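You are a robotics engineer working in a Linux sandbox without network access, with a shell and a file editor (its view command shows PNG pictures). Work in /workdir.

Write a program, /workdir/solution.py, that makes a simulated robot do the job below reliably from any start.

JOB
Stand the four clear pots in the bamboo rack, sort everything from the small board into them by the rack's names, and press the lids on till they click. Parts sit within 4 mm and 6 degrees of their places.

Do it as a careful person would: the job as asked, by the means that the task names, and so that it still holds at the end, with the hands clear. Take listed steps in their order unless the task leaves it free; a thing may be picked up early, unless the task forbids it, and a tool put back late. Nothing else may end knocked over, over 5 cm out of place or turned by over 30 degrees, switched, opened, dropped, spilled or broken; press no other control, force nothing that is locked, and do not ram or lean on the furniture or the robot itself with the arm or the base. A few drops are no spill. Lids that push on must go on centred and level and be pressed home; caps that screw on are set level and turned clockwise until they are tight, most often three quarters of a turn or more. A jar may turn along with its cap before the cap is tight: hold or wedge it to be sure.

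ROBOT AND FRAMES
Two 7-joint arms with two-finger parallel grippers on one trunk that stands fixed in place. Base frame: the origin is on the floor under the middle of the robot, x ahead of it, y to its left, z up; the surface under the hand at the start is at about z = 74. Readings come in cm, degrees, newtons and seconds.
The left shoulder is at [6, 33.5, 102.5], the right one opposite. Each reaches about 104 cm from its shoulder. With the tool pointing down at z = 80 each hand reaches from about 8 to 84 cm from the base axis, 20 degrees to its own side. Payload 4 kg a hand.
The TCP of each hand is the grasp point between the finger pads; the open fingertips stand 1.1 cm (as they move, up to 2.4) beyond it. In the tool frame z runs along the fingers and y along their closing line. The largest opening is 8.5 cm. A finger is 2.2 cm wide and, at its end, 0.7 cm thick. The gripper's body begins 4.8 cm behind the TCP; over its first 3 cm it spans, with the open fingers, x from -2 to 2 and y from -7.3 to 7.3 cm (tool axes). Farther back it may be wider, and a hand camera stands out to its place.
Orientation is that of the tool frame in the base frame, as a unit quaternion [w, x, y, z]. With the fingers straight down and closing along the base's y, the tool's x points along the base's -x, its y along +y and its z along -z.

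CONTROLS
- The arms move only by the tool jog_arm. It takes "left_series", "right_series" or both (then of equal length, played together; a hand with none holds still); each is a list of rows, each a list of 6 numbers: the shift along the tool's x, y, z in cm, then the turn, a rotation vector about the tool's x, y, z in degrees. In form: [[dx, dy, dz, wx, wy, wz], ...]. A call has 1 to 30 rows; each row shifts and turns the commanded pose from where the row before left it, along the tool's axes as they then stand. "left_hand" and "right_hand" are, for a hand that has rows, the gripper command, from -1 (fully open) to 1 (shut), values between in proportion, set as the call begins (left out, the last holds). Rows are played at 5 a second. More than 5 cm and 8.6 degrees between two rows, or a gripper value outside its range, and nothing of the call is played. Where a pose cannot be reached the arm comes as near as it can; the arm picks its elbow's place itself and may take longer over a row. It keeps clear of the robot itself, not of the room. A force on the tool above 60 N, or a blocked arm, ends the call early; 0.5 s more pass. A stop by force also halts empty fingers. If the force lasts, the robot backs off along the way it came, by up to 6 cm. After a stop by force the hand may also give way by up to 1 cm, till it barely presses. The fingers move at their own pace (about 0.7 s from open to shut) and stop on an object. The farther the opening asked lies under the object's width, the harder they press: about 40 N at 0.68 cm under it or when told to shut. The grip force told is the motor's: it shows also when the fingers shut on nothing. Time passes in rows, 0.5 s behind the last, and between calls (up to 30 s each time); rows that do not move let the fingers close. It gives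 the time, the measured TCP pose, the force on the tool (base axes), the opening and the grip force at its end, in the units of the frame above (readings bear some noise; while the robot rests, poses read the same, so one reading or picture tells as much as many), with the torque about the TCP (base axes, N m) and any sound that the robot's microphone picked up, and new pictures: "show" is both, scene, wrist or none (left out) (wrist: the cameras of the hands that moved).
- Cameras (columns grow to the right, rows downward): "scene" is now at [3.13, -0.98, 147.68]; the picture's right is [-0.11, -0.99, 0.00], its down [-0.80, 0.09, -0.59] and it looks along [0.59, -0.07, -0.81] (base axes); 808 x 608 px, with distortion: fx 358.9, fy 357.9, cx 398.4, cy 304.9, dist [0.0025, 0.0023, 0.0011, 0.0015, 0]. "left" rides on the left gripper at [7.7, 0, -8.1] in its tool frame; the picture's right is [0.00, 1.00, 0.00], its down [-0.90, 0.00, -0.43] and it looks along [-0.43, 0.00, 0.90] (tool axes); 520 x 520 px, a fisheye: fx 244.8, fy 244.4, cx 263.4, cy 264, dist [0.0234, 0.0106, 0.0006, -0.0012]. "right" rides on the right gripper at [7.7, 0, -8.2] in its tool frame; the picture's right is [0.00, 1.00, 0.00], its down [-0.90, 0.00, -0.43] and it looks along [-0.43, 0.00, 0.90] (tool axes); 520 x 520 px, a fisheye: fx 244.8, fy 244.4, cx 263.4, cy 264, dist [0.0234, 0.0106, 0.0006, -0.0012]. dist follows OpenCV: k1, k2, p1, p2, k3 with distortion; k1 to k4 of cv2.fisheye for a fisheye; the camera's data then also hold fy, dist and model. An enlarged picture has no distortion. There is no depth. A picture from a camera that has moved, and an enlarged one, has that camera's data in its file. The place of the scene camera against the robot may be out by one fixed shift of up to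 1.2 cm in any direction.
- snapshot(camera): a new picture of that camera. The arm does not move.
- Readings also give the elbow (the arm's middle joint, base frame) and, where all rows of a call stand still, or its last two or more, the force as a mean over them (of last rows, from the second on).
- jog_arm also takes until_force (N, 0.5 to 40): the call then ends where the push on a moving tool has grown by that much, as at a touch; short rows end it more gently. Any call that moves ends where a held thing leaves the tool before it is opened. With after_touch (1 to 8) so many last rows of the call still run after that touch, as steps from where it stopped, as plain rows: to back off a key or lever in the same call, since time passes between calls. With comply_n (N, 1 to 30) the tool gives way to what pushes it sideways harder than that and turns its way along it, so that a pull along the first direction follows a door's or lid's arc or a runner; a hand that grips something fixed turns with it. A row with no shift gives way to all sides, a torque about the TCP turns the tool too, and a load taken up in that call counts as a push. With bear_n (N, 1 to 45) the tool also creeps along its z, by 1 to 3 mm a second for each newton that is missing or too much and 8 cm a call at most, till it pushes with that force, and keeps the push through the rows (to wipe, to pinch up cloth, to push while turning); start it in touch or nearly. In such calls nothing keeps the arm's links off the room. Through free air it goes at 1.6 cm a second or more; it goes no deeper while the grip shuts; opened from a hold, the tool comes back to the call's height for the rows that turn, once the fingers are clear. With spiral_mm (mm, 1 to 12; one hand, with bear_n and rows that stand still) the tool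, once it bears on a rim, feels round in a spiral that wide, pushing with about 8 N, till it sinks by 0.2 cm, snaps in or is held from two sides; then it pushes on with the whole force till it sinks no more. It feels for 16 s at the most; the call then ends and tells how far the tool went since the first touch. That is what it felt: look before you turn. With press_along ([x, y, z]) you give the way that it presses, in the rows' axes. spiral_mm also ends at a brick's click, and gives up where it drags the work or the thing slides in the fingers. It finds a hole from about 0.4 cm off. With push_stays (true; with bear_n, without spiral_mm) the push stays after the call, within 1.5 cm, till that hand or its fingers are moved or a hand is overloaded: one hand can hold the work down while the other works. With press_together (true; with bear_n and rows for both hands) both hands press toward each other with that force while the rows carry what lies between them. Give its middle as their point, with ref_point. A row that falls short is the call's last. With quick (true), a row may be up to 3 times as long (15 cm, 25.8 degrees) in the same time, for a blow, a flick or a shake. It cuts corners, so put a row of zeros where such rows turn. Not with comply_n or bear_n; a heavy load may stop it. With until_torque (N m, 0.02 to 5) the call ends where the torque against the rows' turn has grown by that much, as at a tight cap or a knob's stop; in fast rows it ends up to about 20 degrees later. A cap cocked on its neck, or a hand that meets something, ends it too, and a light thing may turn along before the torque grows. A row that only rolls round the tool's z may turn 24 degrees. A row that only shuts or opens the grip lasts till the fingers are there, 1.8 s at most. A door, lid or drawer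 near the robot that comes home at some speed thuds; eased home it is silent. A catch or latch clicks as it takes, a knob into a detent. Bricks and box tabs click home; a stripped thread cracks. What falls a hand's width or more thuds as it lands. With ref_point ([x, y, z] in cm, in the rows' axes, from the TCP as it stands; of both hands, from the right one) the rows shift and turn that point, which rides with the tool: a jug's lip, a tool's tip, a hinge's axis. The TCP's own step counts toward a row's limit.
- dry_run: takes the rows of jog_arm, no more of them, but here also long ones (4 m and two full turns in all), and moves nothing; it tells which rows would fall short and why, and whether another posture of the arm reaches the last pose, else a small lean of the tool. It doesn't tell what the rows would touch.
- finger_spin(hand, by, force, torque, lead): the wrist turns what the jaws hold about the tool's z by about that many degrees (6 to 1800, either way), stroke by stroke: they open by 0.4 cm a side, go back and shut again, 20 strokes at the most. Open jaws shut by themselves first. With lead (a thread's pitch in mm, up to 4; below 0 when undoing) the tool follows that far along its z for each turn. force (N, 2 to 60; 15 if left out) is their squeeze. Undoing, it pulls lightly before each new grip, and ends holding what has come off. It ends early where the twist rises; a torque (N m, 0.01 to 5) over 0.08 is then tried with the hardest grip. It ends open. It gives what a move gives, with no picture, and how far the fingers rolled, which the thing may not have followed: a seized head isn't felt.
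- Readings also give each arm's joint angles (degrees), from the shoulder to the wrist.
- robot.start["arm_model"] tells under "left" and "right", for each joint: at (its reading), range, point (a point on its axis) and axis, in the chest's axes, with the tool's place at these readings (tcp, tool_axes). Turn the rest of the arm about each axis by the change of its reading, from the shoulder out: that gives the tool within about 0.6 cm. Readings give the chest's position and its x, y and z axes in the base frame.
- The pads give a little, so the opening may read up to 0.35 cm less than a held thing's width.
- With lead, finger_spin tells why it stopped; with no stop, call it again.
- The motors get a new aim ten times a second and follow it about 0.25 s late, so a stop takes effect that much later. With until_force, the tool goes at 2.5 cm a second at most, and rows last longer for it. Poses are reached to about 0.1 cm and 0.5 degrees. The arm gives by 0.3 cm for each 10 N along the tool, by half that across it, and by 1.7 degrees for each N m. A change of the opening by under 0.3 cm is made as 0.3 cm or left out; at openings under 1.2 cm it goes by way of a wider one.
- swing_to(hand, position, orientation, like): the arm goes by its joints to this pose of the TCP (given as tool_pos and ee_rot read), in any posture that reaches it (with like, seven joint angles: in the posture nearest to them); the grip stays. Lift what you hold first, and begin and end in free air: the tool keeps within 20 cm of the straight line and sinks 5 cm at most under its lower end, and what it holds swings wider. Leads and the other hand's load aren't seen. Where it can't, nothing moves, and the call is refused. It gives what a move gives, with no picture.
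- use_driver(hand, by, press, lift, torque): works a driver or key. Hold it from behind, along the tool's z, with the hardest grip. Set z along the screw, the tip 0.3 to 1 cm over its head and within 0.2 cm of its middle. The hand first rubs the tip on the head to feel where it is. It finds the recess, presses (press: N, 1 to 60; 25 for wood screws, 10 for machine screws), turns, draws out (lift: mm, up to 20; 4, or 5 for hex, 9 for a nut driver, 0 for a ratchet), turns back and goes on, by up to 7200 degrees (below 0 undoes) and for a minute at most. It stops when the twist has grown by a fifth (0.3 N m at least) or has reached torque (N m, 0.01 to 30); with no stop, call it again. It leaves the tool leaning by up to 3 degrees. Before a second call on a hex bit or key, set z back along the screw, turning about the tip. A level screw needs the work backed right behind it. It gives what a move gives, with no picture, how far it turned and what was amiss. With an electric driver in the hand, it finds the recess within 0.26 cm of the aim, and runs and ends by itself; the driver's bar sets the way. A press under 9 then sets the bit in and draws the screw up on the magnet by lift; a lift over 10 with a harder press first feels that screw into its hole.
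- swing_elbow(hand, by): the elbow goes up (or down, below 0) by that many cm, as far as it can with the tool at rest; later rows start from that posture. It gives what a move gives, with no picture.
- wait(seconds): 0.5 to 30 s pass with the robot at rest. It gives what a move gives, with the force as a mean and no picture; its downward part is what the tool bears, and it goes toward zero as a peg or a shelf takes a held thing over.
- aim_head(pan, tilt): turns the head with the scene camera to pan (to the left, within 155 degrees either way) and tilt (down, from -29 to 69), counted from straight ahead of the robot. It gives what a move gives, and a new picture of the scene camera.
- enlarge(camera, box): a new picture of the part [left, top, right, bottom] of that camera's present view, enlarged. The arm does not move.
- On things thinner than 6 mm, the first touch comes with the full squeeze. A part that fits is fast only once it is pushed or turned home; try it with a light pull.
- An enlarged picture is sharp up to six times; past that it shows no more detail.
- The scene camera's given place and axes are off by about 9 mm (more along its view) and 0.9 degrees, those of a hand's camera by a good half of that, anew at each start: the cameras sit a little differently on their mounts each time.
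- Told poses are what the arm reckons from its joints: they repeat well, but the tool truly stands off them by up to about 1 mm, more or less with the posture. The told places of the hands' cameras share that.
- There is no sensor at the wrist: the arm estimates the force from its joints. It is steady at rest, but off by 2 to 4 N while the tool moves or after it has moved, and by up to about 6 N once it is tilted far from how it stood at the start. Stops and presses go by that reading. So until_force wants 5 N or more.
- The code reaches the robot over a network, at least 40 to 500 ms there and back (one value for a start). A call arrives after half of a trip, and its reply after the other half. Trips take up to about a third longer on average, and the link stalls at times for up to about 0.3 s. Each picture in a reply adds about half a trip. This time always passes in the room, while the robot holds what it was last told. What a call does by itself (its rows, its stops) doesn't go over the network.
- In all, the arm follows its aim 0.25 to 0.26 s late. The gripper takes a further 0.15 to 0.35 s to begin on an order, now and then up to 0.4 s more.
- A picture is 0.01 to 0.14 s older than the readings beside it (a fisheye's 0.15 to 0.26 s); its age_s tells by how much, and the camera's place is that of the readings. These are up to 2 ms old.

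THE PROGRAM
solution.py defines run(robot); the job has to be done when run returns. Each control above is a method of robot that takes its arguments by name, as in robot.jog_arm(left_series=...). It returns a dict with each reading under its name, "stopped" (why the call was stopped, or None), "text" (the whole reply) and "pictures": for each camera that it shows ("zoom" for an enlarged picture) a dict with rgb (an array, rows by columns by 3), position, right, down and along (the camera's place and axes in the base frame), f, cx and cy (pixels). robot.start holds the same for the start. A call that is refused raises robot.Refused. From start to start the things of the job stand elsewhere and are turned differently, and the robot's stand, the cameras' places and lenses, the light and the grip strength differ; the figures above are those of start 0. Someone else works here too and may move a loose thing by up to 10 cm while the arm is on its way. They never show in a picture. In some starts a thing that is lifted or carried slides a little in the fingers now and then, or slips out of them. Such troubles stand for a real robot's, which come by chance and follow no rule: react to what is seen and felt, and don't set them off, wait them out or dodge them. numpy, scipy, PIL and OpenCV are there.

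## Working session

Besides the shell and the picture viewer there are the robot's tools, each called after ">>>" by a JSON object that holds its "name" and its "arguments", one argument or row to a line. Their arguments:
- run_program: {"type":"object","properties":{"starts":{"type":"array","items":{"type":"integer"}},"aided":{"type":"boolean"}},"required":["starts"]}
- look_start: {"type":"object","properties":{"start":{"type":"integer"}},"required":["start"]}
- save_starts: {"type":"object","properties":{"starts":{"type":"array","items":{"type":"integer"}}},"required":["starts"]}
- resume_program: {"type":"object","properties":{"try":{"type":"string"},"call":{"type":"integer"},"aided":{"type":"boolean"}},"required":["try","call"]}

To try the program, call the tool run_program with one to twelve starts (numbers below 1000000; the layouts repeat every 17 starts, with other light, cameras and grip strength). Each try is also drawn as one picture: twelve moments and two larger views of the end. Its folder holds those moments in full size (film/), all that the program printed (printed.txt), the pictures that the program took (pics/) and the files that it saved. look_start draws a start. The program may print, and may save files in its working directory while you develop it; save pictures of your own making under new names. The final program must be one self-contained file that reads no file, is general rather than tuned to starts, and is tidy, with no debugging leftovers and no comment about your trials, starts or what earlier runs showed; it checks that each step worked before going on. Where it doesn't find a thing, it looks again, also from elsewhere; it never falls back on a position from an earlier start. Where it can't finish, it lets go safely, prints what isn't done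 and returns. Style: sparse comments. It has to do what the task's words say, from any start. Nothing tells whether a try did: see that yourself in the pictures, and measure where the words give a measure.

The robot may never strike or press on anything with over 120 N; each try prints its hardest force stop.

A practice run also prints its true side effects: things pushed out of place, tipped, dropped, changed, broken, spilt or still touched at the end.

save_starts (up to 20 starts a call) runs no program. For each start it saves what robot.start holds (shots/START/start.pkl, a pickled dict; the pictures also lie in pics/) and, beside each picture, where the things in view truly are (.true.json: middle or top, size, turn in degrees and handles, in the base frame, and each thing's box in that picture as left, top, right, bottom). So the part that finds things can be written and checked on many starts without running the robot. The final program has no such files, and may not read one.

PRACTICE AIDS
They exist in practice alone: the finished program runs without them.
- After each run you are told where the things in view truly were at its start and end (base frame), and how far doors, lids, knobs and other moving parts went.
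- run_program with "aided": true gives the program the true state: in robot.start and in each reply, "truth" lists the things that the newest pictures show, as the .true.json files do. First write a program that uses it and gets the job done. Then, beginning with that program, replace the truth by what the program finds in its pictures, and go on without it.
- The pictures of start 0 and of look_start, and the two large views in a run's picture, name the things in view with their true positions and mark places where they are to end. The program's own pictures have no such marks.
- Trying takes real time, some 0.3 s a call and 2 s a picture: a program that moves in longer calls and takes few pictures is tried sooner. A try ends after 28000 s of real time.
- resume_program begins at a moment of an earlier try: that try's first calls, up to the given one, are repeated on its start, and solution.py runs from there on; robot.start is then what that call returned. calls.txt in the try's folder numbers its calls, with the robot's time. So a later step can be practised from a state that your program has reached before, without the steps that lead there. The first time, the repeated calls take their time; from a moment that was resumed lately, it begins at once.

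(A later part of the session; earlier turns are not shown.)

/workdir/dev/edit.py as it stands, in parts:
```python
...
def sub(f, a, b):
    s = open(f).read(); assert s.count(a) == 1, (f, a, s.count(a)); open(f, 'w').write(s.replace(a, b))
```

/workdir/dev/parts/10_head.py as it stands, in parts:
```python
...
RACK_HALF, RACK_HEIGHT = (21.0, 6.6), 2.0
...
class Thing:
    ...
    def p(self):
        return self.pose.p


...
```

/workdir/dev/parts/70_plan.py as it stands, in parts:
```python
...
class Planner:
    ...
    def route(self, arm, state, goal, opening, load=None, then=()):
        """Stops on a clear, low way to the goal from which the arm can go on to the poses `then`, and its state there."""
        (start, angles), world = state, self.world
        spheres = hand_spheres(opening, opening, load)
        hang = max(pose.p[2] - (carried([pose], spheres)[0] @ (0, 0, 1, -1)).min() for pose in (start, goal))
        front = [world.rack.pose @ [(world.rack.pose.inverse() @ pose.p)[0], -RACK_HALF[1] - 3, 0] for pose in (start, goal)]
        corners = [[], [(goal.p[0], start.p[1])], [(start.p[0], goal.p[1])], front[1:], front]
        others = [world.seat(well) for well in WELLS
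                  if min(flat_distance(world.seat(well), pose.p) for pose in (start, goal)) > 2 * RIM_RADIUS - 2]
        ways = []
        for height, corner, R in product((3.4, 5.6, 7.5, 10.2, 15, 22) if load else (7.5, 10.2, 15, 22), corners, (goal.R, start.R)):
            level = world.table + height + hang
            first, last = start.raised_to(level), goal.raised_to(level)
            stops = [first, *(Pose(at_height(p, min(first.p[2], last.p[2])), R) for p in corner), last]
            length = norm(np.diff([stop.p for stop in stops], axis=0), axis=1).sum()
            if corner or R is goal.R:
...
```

```bash
cd /workdir/dev; cat devwrap.py build.sh t9.py t21.py; cat lab.py
```

```text
# ======================= development wrapper (not part of the final program)
import pickle, time, traceback, functools
np.set_printoptions(precision=2, suppress=True, linewidth=200)
LOG, NOTES, SNAPS = [], [], []
def note(*a):
    NOTES.append(f'[{len(LOG)}] ' + ' '.join(str(x) for x in a))
def _d(x):
    if isinstance(x, Thing): return f'{x.kind}@{x.p}' + (f'tilt{x.pose.tilt:.0f}' if x.kind in ('pot', 'lid') else f'yaw{bearing(x.pose.R[:, 0]):.0f}')
    if isinstance(x, Pose):
        y, l = yaw_and_lean(x.R); return f'{x.p}y{y:.0f}' + (f'r{l[0]:.0f}p{l[1]:.0f}' if norm(l) > 1 else '')
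    if isinstance(x, Option): return f'<c{x.cost:.1f} {_d(x.pose)} o{x.opening:.1f}>'
    if isinstance(x, Arm): return x.hand
    if isinstance(x, Load): return f'load({x.thing.kind} {x.grip.p})'
    if isinstance(x, (list, tuple)): return '(' + ', '.join(_d(y) for y in x) + ')'
    if isinstance(x, np.ndarray): return str(x) if x.size < 8 else '..'
    if isinstance(x, float): return f'{x:.2f}'
    if isinstance(x, View): return 'view'
    return str(x)
_call = Link.__call__
def _logged(self, control, **k):
    entry = [control, k, None]; LOG.append(entry)
    r = _call(self, control, **k)
    entry[2] = {a: ({c: {x: y for x, y in p.items() if x != 'rgb'} for c, p in b.items()} if a == 'pictures' else b) for a, b in r.items()}
    if r.get('heard'): note('HEARD', r['heard'])
    if r.get('stopped') and 'until_force' not in k: note('STOPPED', r['stopped'][:150])
    if 'out of reach' in r['text']: note('REACH', [l for l in r['text'].split('\n') if 'out of reach' in l][0][:300])
    return r
Link.__call__ = _logged
def _true(link, kind, p):
    for n, k, r in LOG[::-1]:
        if r and r.get('pictures'):
            ts = [t for t in r.get('truth', []) if {'pot': t['name'] == 'prep pot', 'lid': 'pot lid' in t['name'], 'rack': 'rack' in t['name']}.get(kind, kind in t['name'])]
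            if not ts: return ''
            t = min(ts, key=lambda t: flat_distance(t['centre'], p))
            return f"err{p[:2] - np.array(t['centre'][:2])} z{t['centre'][2]} t{t['tilt']}"
def _wrap(cls, name, after=None, snap=False):
    f = getattr(cls, name)
    @functools.wraps(f)
    def g(self, *a, **k):
        if snap:
            w = JOB.world
            SNAPS.append((len(LOG), name, pickle.dumps(dict(table=w.table, area=w.area, mounts={n: (m.error, m.gain) for n, m in JOB.eyes.mounts.items()},
                things=[(t.kind, t.p, t.pose.R) for t in [w.rack, w.board, *w.sheets, *w.things] if t],
                args=[(x.kind, x.p, x.pose.R) if isinstance(x, Thing) else (x.thing.kind, x.grip.p, x.grip.R) if isinstance(x, Load) else x for x in a if not isinstance(x, (View, Arm, list))]))))
        before = _d([x for x in a if not isinstance(x, View)])
        try: out = f(self, *a, **k)
        except Setback as e:
            note(name, before, 'SETBACK', e); raise
        note(name, before, '->', _d(out) if out is not None else '', after(self, out, *a) if after else '')
        return out
    setattr(cls, name, g)
_arm = lambda s, o, *a: f"at {_d(s.pose)} w{s.width:.2f} gf{s.reading('gripper_force'):.0f} F{s.reading('wrist_force')} {'stop' if s.link.readings.get('stopped') else ''}"
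_wrap(Arm, 'feel', _arm); _wrap(Arm, 'squeeze', _arm)
_wrap(Planner, 'choose', snap=True); _wrap(Job, 'carry', lambda s, o, arm, *a: _arm(arm, o) + f" j{arm.state[1].round()}")
_wrap(Eyes, 'survey', lambda s, o: f'table {s.world.table:.2f} ' + '; '.join(f'{_d(t)} {_true(s.link, t.kind, t.p)}' for t in [s.world.rack] + s.world.things), True)
_wrap(Eyes, 'locate', lambda s, o, v, t: f'{_d(t)} {_true(s.link, t.kind, t.p)}', True)
_wrap(Eyes, 'check_grip', lambda s, o, v, l: f"{_d(Thing(l.thing.kind, v.tool @ l.grip))} {_true(s.link, l.thing.kind, (v.tool @ l.grip).p)}", True)
_wrap(Eyes, 'find_seat', lambda s, o, *a: f"rack {_true(s.link, 'rack', s.world.rack.p)} pot {_true(s.link, 'pot', o)}", True)
_wrap(Eyes, 'inspect', lambda s, o, v, w, *a: '; '.join(f'{_d(t)} {_true(s.link, t.kind, t.p)}' for t in s.world.at(w, *WANTED)), True)
_wrap(Job, 'learn_cameras', lambda s, o, *a: {n: m.error for n, m in s.eyes.mounts.items()})
_wrap(Job, 'do')
_init = Job.__init__
def _job(self, robot):
    global JOB; JOB = self; _init(self, robot)
Job.__init__ = _job
_run = run
def run(robot):
    t0 = time.time()
    try: _run(robot)
    except Exception: print(traceback.format_exc()[-900:])
    finally:
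        print(f"calls {len(LOG)} t={JOB.link.readings['t']} real {time.time() - t0:.0f}s cpu {time.process_time():.0f}s")
        if type(robot).__name__ != 'Replay':
            open('notes.txt', 'w').write('\n'.join(NOTES) + '\n')
            pickle.dump(LOG, open('log.pkl', 'wb')); pickle.dump(SNAPS, open('snaps.pkl', 'wb'))
            pickle.dump({k: v for k, v in robot.start.items() if k != 'pictures'}, open('start.pkl', 'wb'))
#!/bin/bash
cd /workdir/dev
if [ "$1" = final ]; then cat parts/*.py > ../solution.py; else cat parts/*.py devwrap.py > ../solution.py; fi
python -m py_compile ../solution.py && wc -l ../solution.py
from lab import *
import time
class FakeRobot:
    def __init__(s, d):
        s.start = pickle.load(open(f'/workdir/shots/{name(d)}/start.pkl', 'rb'))
def put(link, arm, pose, angles):
    link.readings = dict(link.readings)
    link.readings[arm.hand + '_tool_pos'] = pose.p; link.readings[arm.hand + '_ee_rot'] = to_quaternion(pose.R); link.readings[arm.hand + '_joint angles'] = angles
def home(link, arms):
    for a in arms: put(link, a, a.home, a.chain.follow(np.array(HOME[a.hand][2], float), [a.home])[0])
def desc(o):
    y, l = yaw_and_lean(o.pose.R); return f'{o.cost:.1f}/y{y:.0f}' + (f'/r{l[0]:.0f}p{l[1]:.0f}' if norm(l) > 1 else '')
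for d in [SURVEYS[int(i)] for i in sys.argv[1:]] or SURVEYS:
    t0 = time.time()
    m, th = calibrated(d); v = scene(d, m['scene']); T = true_things(truth(d))
    w = World(); w.area = find_table(v, 74); w.rack = [t for t in T if t.kind == 'rack'][0]; w.board = find_board(v, w.area, 74)
    w.sheets = find_sheets(v, ((w.rack.p[0] + 3, 100), (w.area[1][0], 85)), 74)
    w.things = [t for t in T if t.kind != 'rack']
    G = find_greens(v, w.area, 74)
    for t in w.all('jalapeno', 'thyme', 'scallion'):
        g = min(G, key=lambda g: flat_distance(g.p, t.p)); t.pose = Pose(t.p, g.pose.R)
    link = Link(FakeRobot(d)); arms = [Arm(link, h) for h in HANDS]; pl = Planner(w, arms)
    tasks = [(t, i) for i, t in enumerate(sorted(w.all('pot'), key=lambda t: -t.p[1]))]
    tasks += [(t, i) for i, k in enumerate(WANTED) for t in w.all(k)]
    tasks += [(t, i) for i, t in enumerate(sorted(w.all('lid'), key=lambda t: -t.p[1] - 0.5 * t.p[0]))]
    out = []
    for t, well in tasks:
        s = f'{t.kind[:3]}{well}:'
        for attempt in range(2):
            home(link, arms)
            spots = pl.spots_in(well, t.kind); c = pl.choose(t, spots); relay = c is None
            if relay: spots = pl.resting_spots(t); c = pl.choose(t, spots); s += 'RELAY '
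            if c is None: s += 'FAIL'; break
            arm, g = c
            _, st = pl.route(arm, arm.state, g.hover, g.opening, then=[g.pose]); load = Load.of(t, g)
            p, stops = pl.delivery(arm, st, load, spots)
            t.pose = p.pose @ load.grip
            s += f'{arm.hand[0].upper()} {desc(g)}>{desc(p)} n{len(stops)}'
            if t.kind in WANTED:
                z = w.ground(t.p) + height_of(t.kind); s += f' d{t.p[2] - z:.1f} '
                t.pose = Pose(at_height(t.p, z), about_z(bearing(t.pose.R[:, 0])))
            if not relay: break
        out.append(s)
    print(int(name(d)) % 17, f'{time.time() - t0:.0f}s', ' | '.join(out), flush=True)
exec(open('t20.py').read().split('if args:')[0])
w,arms,pl=setup(3); t=min(w.all('lid'),key=lambda t:flat_distance(t.p,[84,-33])); arm=arms[1]
print(w.area)
for g in pl.grasps(arm,t)[:8]:
    start,ang=arm.state
    stops=[start,g.hover.raised_to(start.p[2]-15),g.hover,g.pose]
    e=arm.chain.follow(ang,arm.between(start,stops[1:],5,12))
    print(desc(g),e and (e[0].round(), w.gaps(e[1]).min(axis=0).round(1), e[1][-1,[3,8],:3].round()))
import glob, json, pickle, os, sys
import numpy as np, cv2
np.set_printoptions(precision=2, suppress=True, linewidth=170)
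def source(upto='99'):
    return ''.join(open(f).read() for f in sorted(glob.glob('/workdir/dev/parts/*.py')) if os.path.basename(f)[:2] <= upto)
for f in sorted(glob.glob('/workdir/dev/parts/*.py')):
    exec(compile(open(f).read(), f, 'exec'))
def load(path):
    p = json.load(open(path[:-4] + '.json')); p['rgb'] = cv2.imread(path)[..., ::-1].copy(); return p
SURVEYS = sorted(glob.glob('/workdir/runs/01[012]_start*'), key=lambda d: int(d.split('start')[1]) % 17)
def name(d): return d.split('start')[1]
def log(d): return pickle.load(open(d + '/log.pkl', 'rb'))
def truth(d): return log(d)[2][2]['truth']
def scene(d, mount=None):
    return View(stitch([load(f) for f in sorted(glob.glob(d + '/pics/*_zoom.png'))[:3]]), mount or Mount(), 74.0)
def show(rgb, k=110):
    return np.clip(rgb * k, 0, 255).astype(np.uint8)[..., ::-1].copy()
def up(img): return np.ascontiguousarray(img[::-1, ::-1])
def grid(ims, out, cols, labels=None, w=None):
    ims = [cv2.cvtColor(i, cv2.COLOR_GRAY2BGR) if i.ndim == 2 else i.copy() for i in ims]
    if w: ims = [cv2.resize(i, (w, i.shape[0] * w // i.shape[1]), interpolation=cv2.INTER_AREA) for i in ims]
    h, w = max(i.shape[0] for i in ims), max(i.shape[1] for i in ims)
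    ims = [cv2.copyMakeBorder(i, 0, h - i.shape[0] + 2, 0, w - i.shape[1] + 2, cv2.BORDER_CONSTANT) for i in ims]
    for i, l in zip(ims, labels or []): cv2.putText(i, str(l), (3, 14), 0, 0.45, (0, 255, 255), 1)
    while len(ims) % cols: ims.append(ims[0] * 0)
    cv2.imwrite(out, np.vstack([np.hstack(ims[i:i + cols]) for i in range(0, len(ims), cols)]))
def hand_views(d, mounts, only=None):
    out = []; last = None
    for i, (n, k, r) in enumerate(log(d)):
        if 'left_tool_pos' in r: last = r
        if n == 'snapshot' and k['camera'] in HANDS:
            h = k['camera']; f = min(glob.glob(f'{d}/pics/*_{h}.png'), key=lambda f: np.linalg.norm(np.array(json.load(open(f[:-4] + '.json'))['position']) - r['pictures'][h]['position']))
            v = View(load(f), mounts[h], 74.0, Pose(np.array(last[h + '_tool_pos']), from_quaternion(last[h + '_ee_rot'])))
            v.hide_gripper(last[h + '_width']); v.file = f; out.append(v)
    return out
def true_things(tr):
    out = []
    for t in tr:
        c = np.array(t['centre'])
        if 'pizza' in t['name'] or not any(k in t['name'] for k in ('pot', 'rack', *WANTED)): continue
        if t['name'] == 'prep pot': out.append(Thing('pot', Pose(at_height(c, t['foot_top_z'][0] + RIM_HEIGHT))))
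        elif 'rack' in t['name']: out.append(Thing('rack', Pose(at_height(c, 76), about_z(t['yaw']))))
        elif 'lid' in t['name']: out.append(Thing('lid', Pose(at_height(c, t['foot_top_z'][0] + PLUG_DEPTH))))
        else: out.append(Thing([k for k in WANTED if k in t['name']][0], Pose(c, about_z(t['yaw'] + 45))))
    return out
def draw(view, things, im=None, colour=(0, 0, 255), k=1):
    im = show(view.rgb) if im is None else im
    for t in things:
        if t.kind in ('jalapeno', 'thyme', 'scallion'):
            pts = [rectangle(HALF_SIZE[t.kind][:2], 0.4)[0]]
        else: pts = [o[0] for o in outlines(t, t.pose.inverse() @ view.pose.p)]
        for q in view.project(t.pose @ np.vstack(pts)):
            cv2.circle(im, tuple(int(round(v)) for v in (q + .5) * k - .5), 0 if k == 1 else 1, colour, -1)
    return im
def calibrated(d):
    ms, th = pickle.load(open('/workdir/dev/cal.pkl', 'rb'))[d]
    return {n: Mount(e, g) for n, (e, g) in ms.items()}, [Thing(k, Pose(p, R)) for k, p, R in th]
class Run:
    def __init__(s, d):
        s.d = d = d if d.startswith('/') else glob.glob('/workdir/runs/' + d)[0]
        s.name = os.path.basename(d).replace('_start', 's')
        s.log = pickle.load(open(d + '/log.pkl', 'rb')); s.snaps = [(n, f, pickle.loads(b)) for n, f, b in pickle.load(open(d + '/snaps.pkl', 'rb'))]
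        files = {c: sorted(glob.glob(f'{d}/pics/*_{c}.png'), key=lambda f: int(os.path.basename(f).split('_')[0]))[c != 'zoom':] for c in ('left', 'right', 'scene', 'zoom')}
        s.files = {}
        for i, (n, k, r) in enumerate(s.log):
            for c in (r or {}).get('pictures', {}): s.files[i + 1] = (c, files[c].pop(0))
    def last_pic(s, n): return max(i for i in s.files if i <= n)
    def readings(s, n): return next(r for _, _, r in s.log[:n][::-1] if r and 'left_tool_pos' in r)
    def truth(s, n): return s.log[s.last_pic(n) - 1][2].get('truth', [])
    def picture(s, n): return load(s.files[s.last_pic(n)][1])
    def view(s, n, mounts, table=74.0):
        i = s.last_pic(n); c = s.files[i][0]
        if c == 'zoom': return View(stitch([load(s.files[j][1]) for j in (i - 2, i - 1, i)]), mounts['scene'], table)
        r = s.readings(i); v = View(load(s.files[i][1]), mounts[c], table, Pose(np.array(r[c + '_tool_pos']), from_quaternion(r[c + '_ee_rot'])))
        v.hide_gripper(r[c + '_width']); v.hand = c; v.width = r[c + '_width']; return v
    def state(s, snap):
        n, f, b = snap; w = World(); w.table, w.area = b['table'], b['area']
        for k, p, R in b['things']:
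            t = Thing(k, Pose(p, R))
            if k in ('rack', 'board'): setattr(w, k, t)
            elif k == 'sheet': w.sheets.append(t)
            else: w.things.append(t)
        e = Eyes(None, w); e.mounts = {c: Mount(er.copy(), g) for c, (er, g) in b['mounts'].items()}
        return w, e, b['args']
    def each(s, name):
        for snap in s.snaps:
            if snap[1] == name:
                w, e, args = s.state(snap); yield snap[0], w, e, args
def runs(*pats): return [Run(d) for p in pats for d in sorted(glob.glob('/workdir/runs/' + p)) if os.path.exists(d + '/snaps.pkl')]
def crop(v, p, half, k=3, things=(), gain=110):
    c = np.clip(v.project(np.array([p]))[0].round().astype(int), 0, v.rgb.shape[1::-1]); o = c - half
    im = cv2.warpAffine(v.rgb, np.array([[k, 0, (.5 - o[0]) * k - .5], [0, k, (.5 - o[1]) * k - .5]], float), (2 * half * k,) * 2, flags=cv2.INTER_CUBIC)
    im = show(im, gain)
    for ts, col in things:
        for t in ts:
            pts = [rectangle(HALF_SIZE[t.kind][:2], 0.4)[0]] if t.kind in ('jalapeno', 'thyme', 'scallion') else [x[0] for x in outlines(t, t.pose.inverse() @ v.pose.p)]
            for q in v.project(t.pose @ np.vstack(pts)): cv2.circle(im, tuple(int(round(x)) for x in (q - o + .5) * k - .5), 1, col, -1)
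    return im
```

```bash
cd /workdir/dev; cat t20.py; python t21.py; ./build.sh
```

```text
import sys
args=sys.argv[1:]; sys.argv=sys.argv[:1]
src=open('t9.py').read(); exec(src[:src.index('for d in [SURVEYS')])
def setup(i):
    d=SURVEYS[i]; m, th = calibrated(d); v = scene(d, m['scene']); T = true_things(truth(d))
    w = World(); w.area = find_table(v, 74); w.rack = [t for t in T if t.kind == 'rack'][0]; w.board = find_board(v, w.area, 74)
    w.sheets = find_sheets(v, ((w.rack.p[0] + 3, 100), (w.area[1][0], 85)), 74)
    w.things = [t for t in T if t.kind != 'rack']
    G = find_greens(v, w.area, 74)
    for t in w.all('jalapeno', 'thyme', 'scallion'):
        g = min(G, key=lambda g: flat_distance(g.p, t.p)); t.pose = Pose(t.p, g.pose.R)
    for i,t in enumerate(w.all('pot')): t.pose=Pose(w.seat(i))
    link = Link(FakeRobot(d)); arms = [Arm(link, h) for h in HANDS]; home(link,arms)
    return w,arms,Planner(w, arms)
if args:
    w,arms,pl=setup(int(args[0])); t=min(w.all(args[1]),key=lambda t:flat_distance(t.p,[float(args[2]),float(args[3])]))
    print([(s.p,bearing(s.pose.R[:,0]).round()) for s in w.sheets], t.p, bearing(t.pose.R[:,0]))
    for arm in arms:
        G=pl.grasps(arm,t); print(arm.hand,len(G))
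        for g in G[:6]:
            st=pl.route(arm,arm.state,g.hover,g.opening,then=[g.pose])[1]; load=Load.of(t,g)
            spots=pl.spots_in(int(args[4]),t.kind)
            print('  ',desc(g),(t.pose.inverse()@(g.pose.p+fingertip(g.width)*g.pose.axis)),g.opening,'route',bool(st),'placings',len(pl.placings(arm,load,spots)),'delivery',st and bool(pl.delivery(arm,st,load,spots)), 'gap',w.gaps(carried([g.pose],hand_spheres(g.opening,g.width)),[t]).min().round(2),w.gaps(carried([g.pose],load.spheres),[t]).min().round(2))
((np.float64(39.5), 98.0), (np.float64(-49.0), 54.0))
2.0/y-158/r-0p24 (array([  6.,  68.,  31.,  51., -52.,  52.,  52.]), array([-0.8, 25.4, 58.5, 11.3, 75. ]), array([[ 45., -29., 118.],
       [ 72., -39., 106.]]))
2.2/y-150/r-0p24 (array([  3.,  69.,  29.,  47., -51.,  55.,  59.]), array([-1.7, 26. , 59.2, 11.8, 76.4]), array([[ 45., -31., 117.],
       [ 73., -40., 106.]]))
2.3/y-158/r-0p30 (array([  5.,  65.,  28.,  60., -60.,  43.,  64.]), array([-2.9, 24.5, 59.8, 13.8, 76.6]), array([[ 44., -30., 120.],
       [ 70., -40., 105.]]))
2.4/y-150/r0p30 None
2.5/y-142/r0p24 None
2.7/y-142/r0p30 None
3.1/y-150/r0p18 None
3.1/y-165/r-0p30 (array([  8.,  64.,  30.,  63., -60.,  39.,  56.]), array([-1.9, 23.7, 58.9, 13.2, 74.8]), array([[ 44., -28., 121.],
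       [ 69., -38., 105.]]))
1764 ../solution.py
```

>>> {"name": "look_start", "arguments": {
  "start": 20
}}

```text
t: 0.0
left_tool_pos: [50.95, 18.89, 104.17]
left_ee_rot: [0.0, 0.0, 1.0, 0.0]
left_wrist_force: [0.0, 0.0, 0.0]
left_wrist_torque: [0.0, 0.0, 0.0]
left_width: 8.53
left_gripper_force: 0.0
left_joint angles: [-9.0, 28.8, -43.8, 77.4, 19.7, 81.5, 146.0]
left_elbow: [25.5, 36.82, 139.6]
right_tool_pos: [52.58, -13.58, 98.95]
right_ee_rot: [0.0, -0.001, 1.0, 0.002]
right_wrist_force: [0.0, 0.0, 0.0]
right_wrist_torque: [0.0, 0.0, 0.0]
right_width: 8.53
right_gripper_force: 0.0
right_joint angles: [-0.3, 34.7, -40.1, 77.3, 22.1, 75.8, 140.0]
right_elbow: [29.61, -33.78, 137.3]
chest position: [-0.01, 0.02, 102.48]
chest axes: [[1.0, -0.0002, 0.0], [0.0002, 1.0, 0.0], [0.0, 0.0, 1.0]]
head pan, tilt: [2.0, 51.6]
pictures: runs/016_start20/pics/000_scene.png, runs/016_start20/pics/000_right.png, runs/016_start20/pics/000_left.png
```

View /workdir/runs/016_start20/pics/000_scene.png

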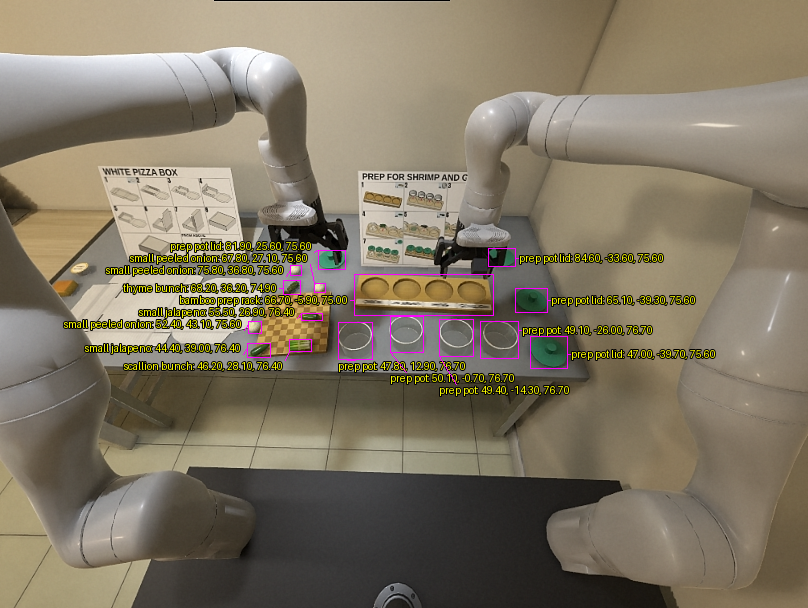

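```bash
cd /workdir/dev; python - <<'EOF'
from edit import *
sub('parts/70_plan.py', """        corners = [[], [(goal.p[0], start.p[1])], [(start.p[0], goal.p[1])], front[1:], front]
""", """        middle = world.rack.pose @ [0, -RACK_HALF[1] - 3, 0]
        corners = [[], [(goal.p[0], start.p[1])], [(start.p[0], goal.p[1])], front[1:], front, [middle]]
""")
EOF
cat edit.py; python t20.py 3 lid 84 -33 3
```

```text
import os
os.chdir('/workdir/dev/parts')
def sub(f, a, b):
    s = open(f).read(); assert s.count(a) == 1, (f, a, s.count(a)); open(f, 'w').write(s.replace(a, b))
[(array([79.3, -6.2, 74. ]), np.float64(-90.0)), (array([80.1, 63.8, 74. ]), np.float64(-90.0))] [ 84.6 -33.6  74.6] 0.0
left 0
right 24
   2.0/y-158/r-0p24 [0.38 0.16 1.  ] 4.5 route False placings 24 delivery None gap 0.57 0.9
   2.2/y-150/r-0p24 [0.35 0.2  1.  ] 4.5 route False placings 24 delivery None gap 1.04 0.9
   2.3/y-158/r-0p30 [0.46 0.19 1.1 ] 4.5 route False placings 23 delivery None gap 1.01 0.9
   2.4/y-150/r0p30 [0.43 0.25 1.1 ] 4.5 route False placings 23 delivery None gap 1.52 0.9
   2.5/y-142/r0p24 [0.32 0.25 1.  ] 4.5 route False placings 24 delivery None gap 0.7 0.9
   2.7/y-142/r0p30 [0.4 0.3 1.1] 4.5 route False placings 22 delivery None gap 0.76 0.9Traceback (most recent call last):
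  File "<stdin>", line 2, in <module>
  File "/workdir/dev/edit.py", line 4, in sub
    s = open(f).read(); assert s.count(a) == 1, (f, a, s.count(a)); open(f, 'w').write(s.replace(a, b))
        ~~~~^^^
FileNotFoundError: [Errno 2] No such file or directory: 'parts/70_plan.py'
```

```bash
cd /workdir/dev; python - <<'EOF'
from edit import *
sub('70_plan.py', """        corners = [[], [(goal.p[0], start.p[1])], [(start.p[0], goal.p[1])], front[1:], front]
""", """        middle = world.rack.pose @ [0, -RACK_HALF[1] - 3, 0]
        corners = [[], [(goal.p[0], start.p[1])], [(start.p[0], goal.p[1])], front[1:], front, [middle]]
""")
EOF
python t20.py 3 lid 84 -33 3
```

```text
[(array([79.3, -6.2, 74. ]), np.float64(-90.0)), (array([80.1, 63.8, 74. ]), np.float64(-90.0))] [ 84.6 -33.6  74.6] 0.0
left 0
right 24
   2.0/y-158/r-0p24 [0.38 0.16 1.  ] 4.5 route True placings 24 delivery True gap 0.57 0.9
   2.2/y-150/r-0p24 [0.35 0.2  1.  ] 4.5 route False placings 24 delivery None gap 1.04 0.9
   2.3/y-158/r-0p30 [0.46 0.19 1.1 ] 4.5 route True placings 23 delivery True gap 1.01 0.9
   2.4/y-150/r0p30 [0.43 0.25 1.1 ] 4.5 route False placings 23 delivery None gap 1.52 0.9
   2.5/y-142/r0p24 [0.32 0.25 1.  ] 4.5 route False placings 24 delivery None gap 0.7 0.9
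   2.7/y-142/r0p30 [0.4 0.3 1.1] 4.5 route False placings 22 delivery None gap 0.76 0.9
```

```bash
cd /workdir/dev; ./build.sh
```

```text
1765 ../solution.py
```

>>> {"name": "run_program", "arguments": {
  "starts": [17,18,20],
  "aided": true
}}

```text
start 17: the program ran to its end; ended at 733 s after 308 calls; force stops 0; side effects: none; picture: runs/017_start17/film.png
truly, at the start (base frame, cm): bamboo prep rack middle [60.9, -12.9, 75.0], turned -80.0 degrees; prep pot middle [42.0, 6.4, 76.7], turned -80.0 degrees; prep pot middle [44.5, -7.8, 76.7], turned -178.0 degrees; prep pot middle [43.0, -19.6, 76.7], turned 93.0 degrees; prep pot middle [40.0, -31.6, 76.7], turned 3.0 degrees; small peeled onion middle [64.5, 30.3, 75.6], turned 104.0 degrees; small peeled onion middle [43.8, 37.2, 75.6], turned 28.0 degrees; small peeled onion middle [60.0, 9.9, 75.5], turned 70.0 degrees; small jalapeno middle [57.0, 35.8, 75.1], turned -157.0 degrees; small jalapeno middle [54.0, 22.7, 76.4], turned 123.0 degrees; thyme bunch middle [38.4, 29.8, 74.9], turned -142.0 degrees; scallion bunch middle [39.8, 19.2, 76.4], turned -26.0 degrees; prep pot lid middle [45.3, -45.3, 75.6], turned -107.0 degrees; prep pot lid middle [61.9, -44.3, 75.6], turned 74.0 degrees; prep pot lid middle [76.1, -45.3, 75.6], turned 167.0 degrees; prep pot lid middle [85.2, 21.9, 75.6], turned -103.0 degrees
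truly, at the end (base frame, cm): bamboo prep rack middle [61.0, -12.9, 75.0], turned -80.0 degrees; prep pot middle [59.7, 2.4, 77.3], turned -109.0 degrees; prep pot middle [61.3, -7.5, 77.3], turned 170.0 degrees; prep pot middle [63.1, -17.7, 77.3], turned 94.0 degrees; prep pot middle [64.5, -27.7, 77.3], turned -47.0 degrees; small peeled onion middle [61.7, 2.5, 79.7], turned 104.0 degrees; small peeled onion middle [43.8, 37.2, 75.6], turned 28.0 degrees; small peeled onion middle [61.4, 2.2, 76.5], turned 137.0 degrees; small jalapeno middle [62.5, -9.5, 75.8], turned 176.0 degrees; thyme bunch middle [38.0, 28.7, 74.9], turned -145.0 degrees; scallion bunch middle [40.3, 17.7, 76.4], turned -23.0 degrees; prep pot lid middle [61.3, -7.5, 81.1], turned -138.0 degrees; prep pot lid middle [61.9, -44.3, 75.6], turned 74.0 degrees; prep pot lid middle [76.1, -45.3, 75.6], turned 167.0 degrees; prep pot lid middle [85.2, 21.9, 75.6], turned -103.0 degrees; white pizza box lid flap middle [54.8, 42.4, 74.1], turned to 0.0 degrees (shut 90.0, open 0.0)
truly, parts that move: white pizza box lid flap turns from 90 (shut) to 0 (open) degrees: 0 at the start, 0 to 0 on the way, 0 at the end
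Setback: the onion does not show in its pot.
Setback: there is no way to take the onion.
Setback: there is no way to take the onion.
Setback: the fingers did not get hold of the jalapeno.
Setback: the jalapeno does not show in its pot.
Setback: the fingers did not get hold of the thyme.
Setback: the fingers did not get hold of the thyme.
Setback: the fingers did not get hold of the thyme.
Setback: the scallion is not where it was seen.
Setback: the scallion is not where it was seen.
Setback: the scallion is not where it was seen.
Setback: the scallion is not where it was seen.
Not done: sorting the onion, sorting the thyme, sorting the scallion, the lid for onion, the lid for thyme, the lid for scallion.
calls 308 t=731.6 real 748s cpu 194s

start 18: the program ran to its end; ended at 554 s after 281 calls; force stops 0; side effects: none; picture: runs/017_start18/film.png
truly, at the start (base frame, cm): bamboo prep rack middle [65.5, -5.8, 75.0], turned -90.0 degrees; prep pot middle [50.8, 9.6, 76.7], turned -91.0 degrees; prep pot middle [50.8, -2.2, 76.7], turned -94.0 degrees; prep pot middle [48.7, -14.0, 76.7], turned -89.0 degrees; prep pot middle [47.0, -26.3, 76.7], turned -96.0 degrees; small peeled onion middle [63.7, 43.2, 75.6], turned 97.0 degrees; small peeled onion middle [68.1, 28.3, 75.6], turned 58.0 degrees; small peeled onion middle [75.3, 20.8, 75.6], turned -78.0 degrees; small jalapeno middle [54.6, 42.8, 75.0], turned -39.0 degrees; small jalapeno middle [55.4, 23.4, 76.4], turned 37.0 degrees; thyme bunch middle [68.0, 36.3, 74.9], turned 23.0 degrees; scallion bunch middle [48.7, 23.5, 76.4], turned -128.0 degrees; prep pot lid middle [48.2, -39.7, 75.6], turned -117.0 degrees; prep pot lid middle [63.1, -40.3, 75.6], turned -97.0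 degrees; prep pot lid middle [85.9, -38.1, 75.6], turned 98.0 degrees; prep pot lid middle [88.5, 30.1, 75.6], turned 171.0 degrees
truly, at the end (base frame, cm): bamboo prep rack middle [65.6, -5.7, 75.0], turned -90.0 degrees; prep pot middle [66.8, 9.4, 77.3], turned -61.0 degrees; prep pot middle [66.7, -0.7, 77.3], turned -113.0 degrees; prep pot middle [66.7, -10.7, 77.3], turned -117.0 degrees; prep pot middle [66.8, -21.0, 77.3], turned -105.0 degrees; small peeled onion middle [63.7, 43.2, 75.6], turned 97.0 degrees; small peeled onion middle [68.9, 7.9, 79.5], turned 30.0 degrees; small peeled onion middle [68.1, 8.9, 76.7], turned 45.0 degrees; small jalapeno middle [65.3, -2.0, 76.1], turned -16.0 degrees; small jalapeno middle [68.2, -1.2, 76.0], turned 38.0 degrees; thyme bunch middle [66.1, -10.6, 75.9], turned -41.0 degrees; scallion bunch middle [67.0, -20.9, 76.0], turned -136.0 degrees; prep pot lid middle [66.7, -10.7, 81.1], turned -50.0 degrees; prep pot lid middle [66.8, -21.0, 81.1], turned -146.0 degrees; prep pot lid middle [66.7, -0.7, 81.1], turned 179.0 degrees; prep pot lid middle [88.5, 30.1, 75.6], turned 171.0 degrees
Setback: the onion does not show in its pot.
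Setback: there is no way to take the onion.
Setback: there is no way to take the onion.
Setback: the jalapeno slipped out of the fingers.
Setback: the scallion does not show in its pot.
Not done: sorting the onion, the lid for onion.
calls 281 t=553.9 real 602s cpu 122s

start 20: the program ran to its end; ended at 586 s after 291 calls; force stops 0; side effects: none; picture: runs/017_start20/film.png
truly, at the start (base frame, cm): bamboo prep rack middle [66.7, -5.9, 75.0], turned -92.0 degrees; prep pot middle [47.8, 12.9, 76.7], turned -100.0 degrees; prep pot middle [50.1, -0.7, 76.7], turned -164.0 degrees; prep pot middle [49.4, -14.3, 76.7], turned -87.0 degrees; prep pot middle [49.1, -26.0, 76.7], turned -88.0 degrees; small peeled onion middle [52.4, 43.1, 75.6], turned 109.0 degrees; small peeled onion middle [75.8, 36.8, 75.6], turned -18.0 degrees; small peeled onion middle [67.8, 27.1, 75.6], turned 135.0 degrees; small jalapeno middle [44.4, 39.0, 76.4], turned -95.0 degrees; small jalapeno middle [55.5, 26.9, 76.4], turned 43.0 degrees; thyme bunch middle [68.2, 36.2, 74.9], turned -79.0 degrees; scallion bunch middle [46.2, 28.1, 76.4], turned 54.0 degrees; prep pot lid middle [47.0, -39.7, 75.6], turned 126.0 degrees; prep pot lid middle [65.1, -39.3, 75.6], turned -88.0 degrees; prep pot lid middle [84.6, -33.6, 75.6], turned -95.0 degrees; prep pot lid middle [81.9, 25.6, 75.6], turned 130.0 degrees
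truly, at the end (base frame, cm): bamboo prep rack middle [66.9, -6.2, 75.0], turned -92.0 degrees; prep pot middle [68.4, 8.9, 77.3], turned -77.0 degrees; prep pot middle [68.2, -1.0, 77.3], turned 175.0 degrees; prep pot middle [67.9, -11.2, 77.3], turned -118.0 degrees; prep pot middle [67.6, -21.5, 77.3], turned -99.0 degrees; small peeled onion middle [66.1, 9.3, 76.6], turned 71.0 degrees; small peeled onion middle [70.7, 8.2, 76.6], turned 106.0 degrees; small jalapeno middle [44.8, 39.1, 76.4], turned -95.0 degrees; small jalapeno middle [56.0, 27.1, 76.4], turned 43.0 degrees; thyme bunch middle [67.7, -10.8, 75.9], turned -92.0 degrees; scallion bunch middle [67.4, -21.9, 76.0], turned 43.0 degrees; prep pot lid middle [67.6, -21.5, 81.1], turned 86.0 degrees; prep pot lid middle [67.9, -11.2, 81.1], turned -58.0 degrees; prep pot lid middle [84.6, -33.6, 75.6], turned -95.0 degrees; prep pot lid middle [68.4, 8.9, 81.1], turned 73.0 degrees; white pizza box lid flap middle [59.8, 47.4, 74.1], turned to 0.0 degrees (shut 90.0, open 0.0)
truly, parts that move: white pizza box lid flap turns from 90 (shut) to 0 (open) degrees: 0 at the start, 0 to 0 on the way, 0 at the end; white pizza box right lid wing turns from 90 (shut) to 0 (open) degrees: 0 at the start, 0 to 0 on the way, 0 at the end
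Setback: the jalapeno is not where it was seen.
Setback: the jalapeno is not where it was seen.
Setback: the jalapeno is not where it was seen.
Setback: the jalapeno is not where it was seen.
Setback: the thyme slipped out of the fingers.
Setback: the lid meets something above its place.
Not done: sorting the jalapeno, the lid for jalapeno.
calls 291 t=585.2 real 640s cpu 116s
```

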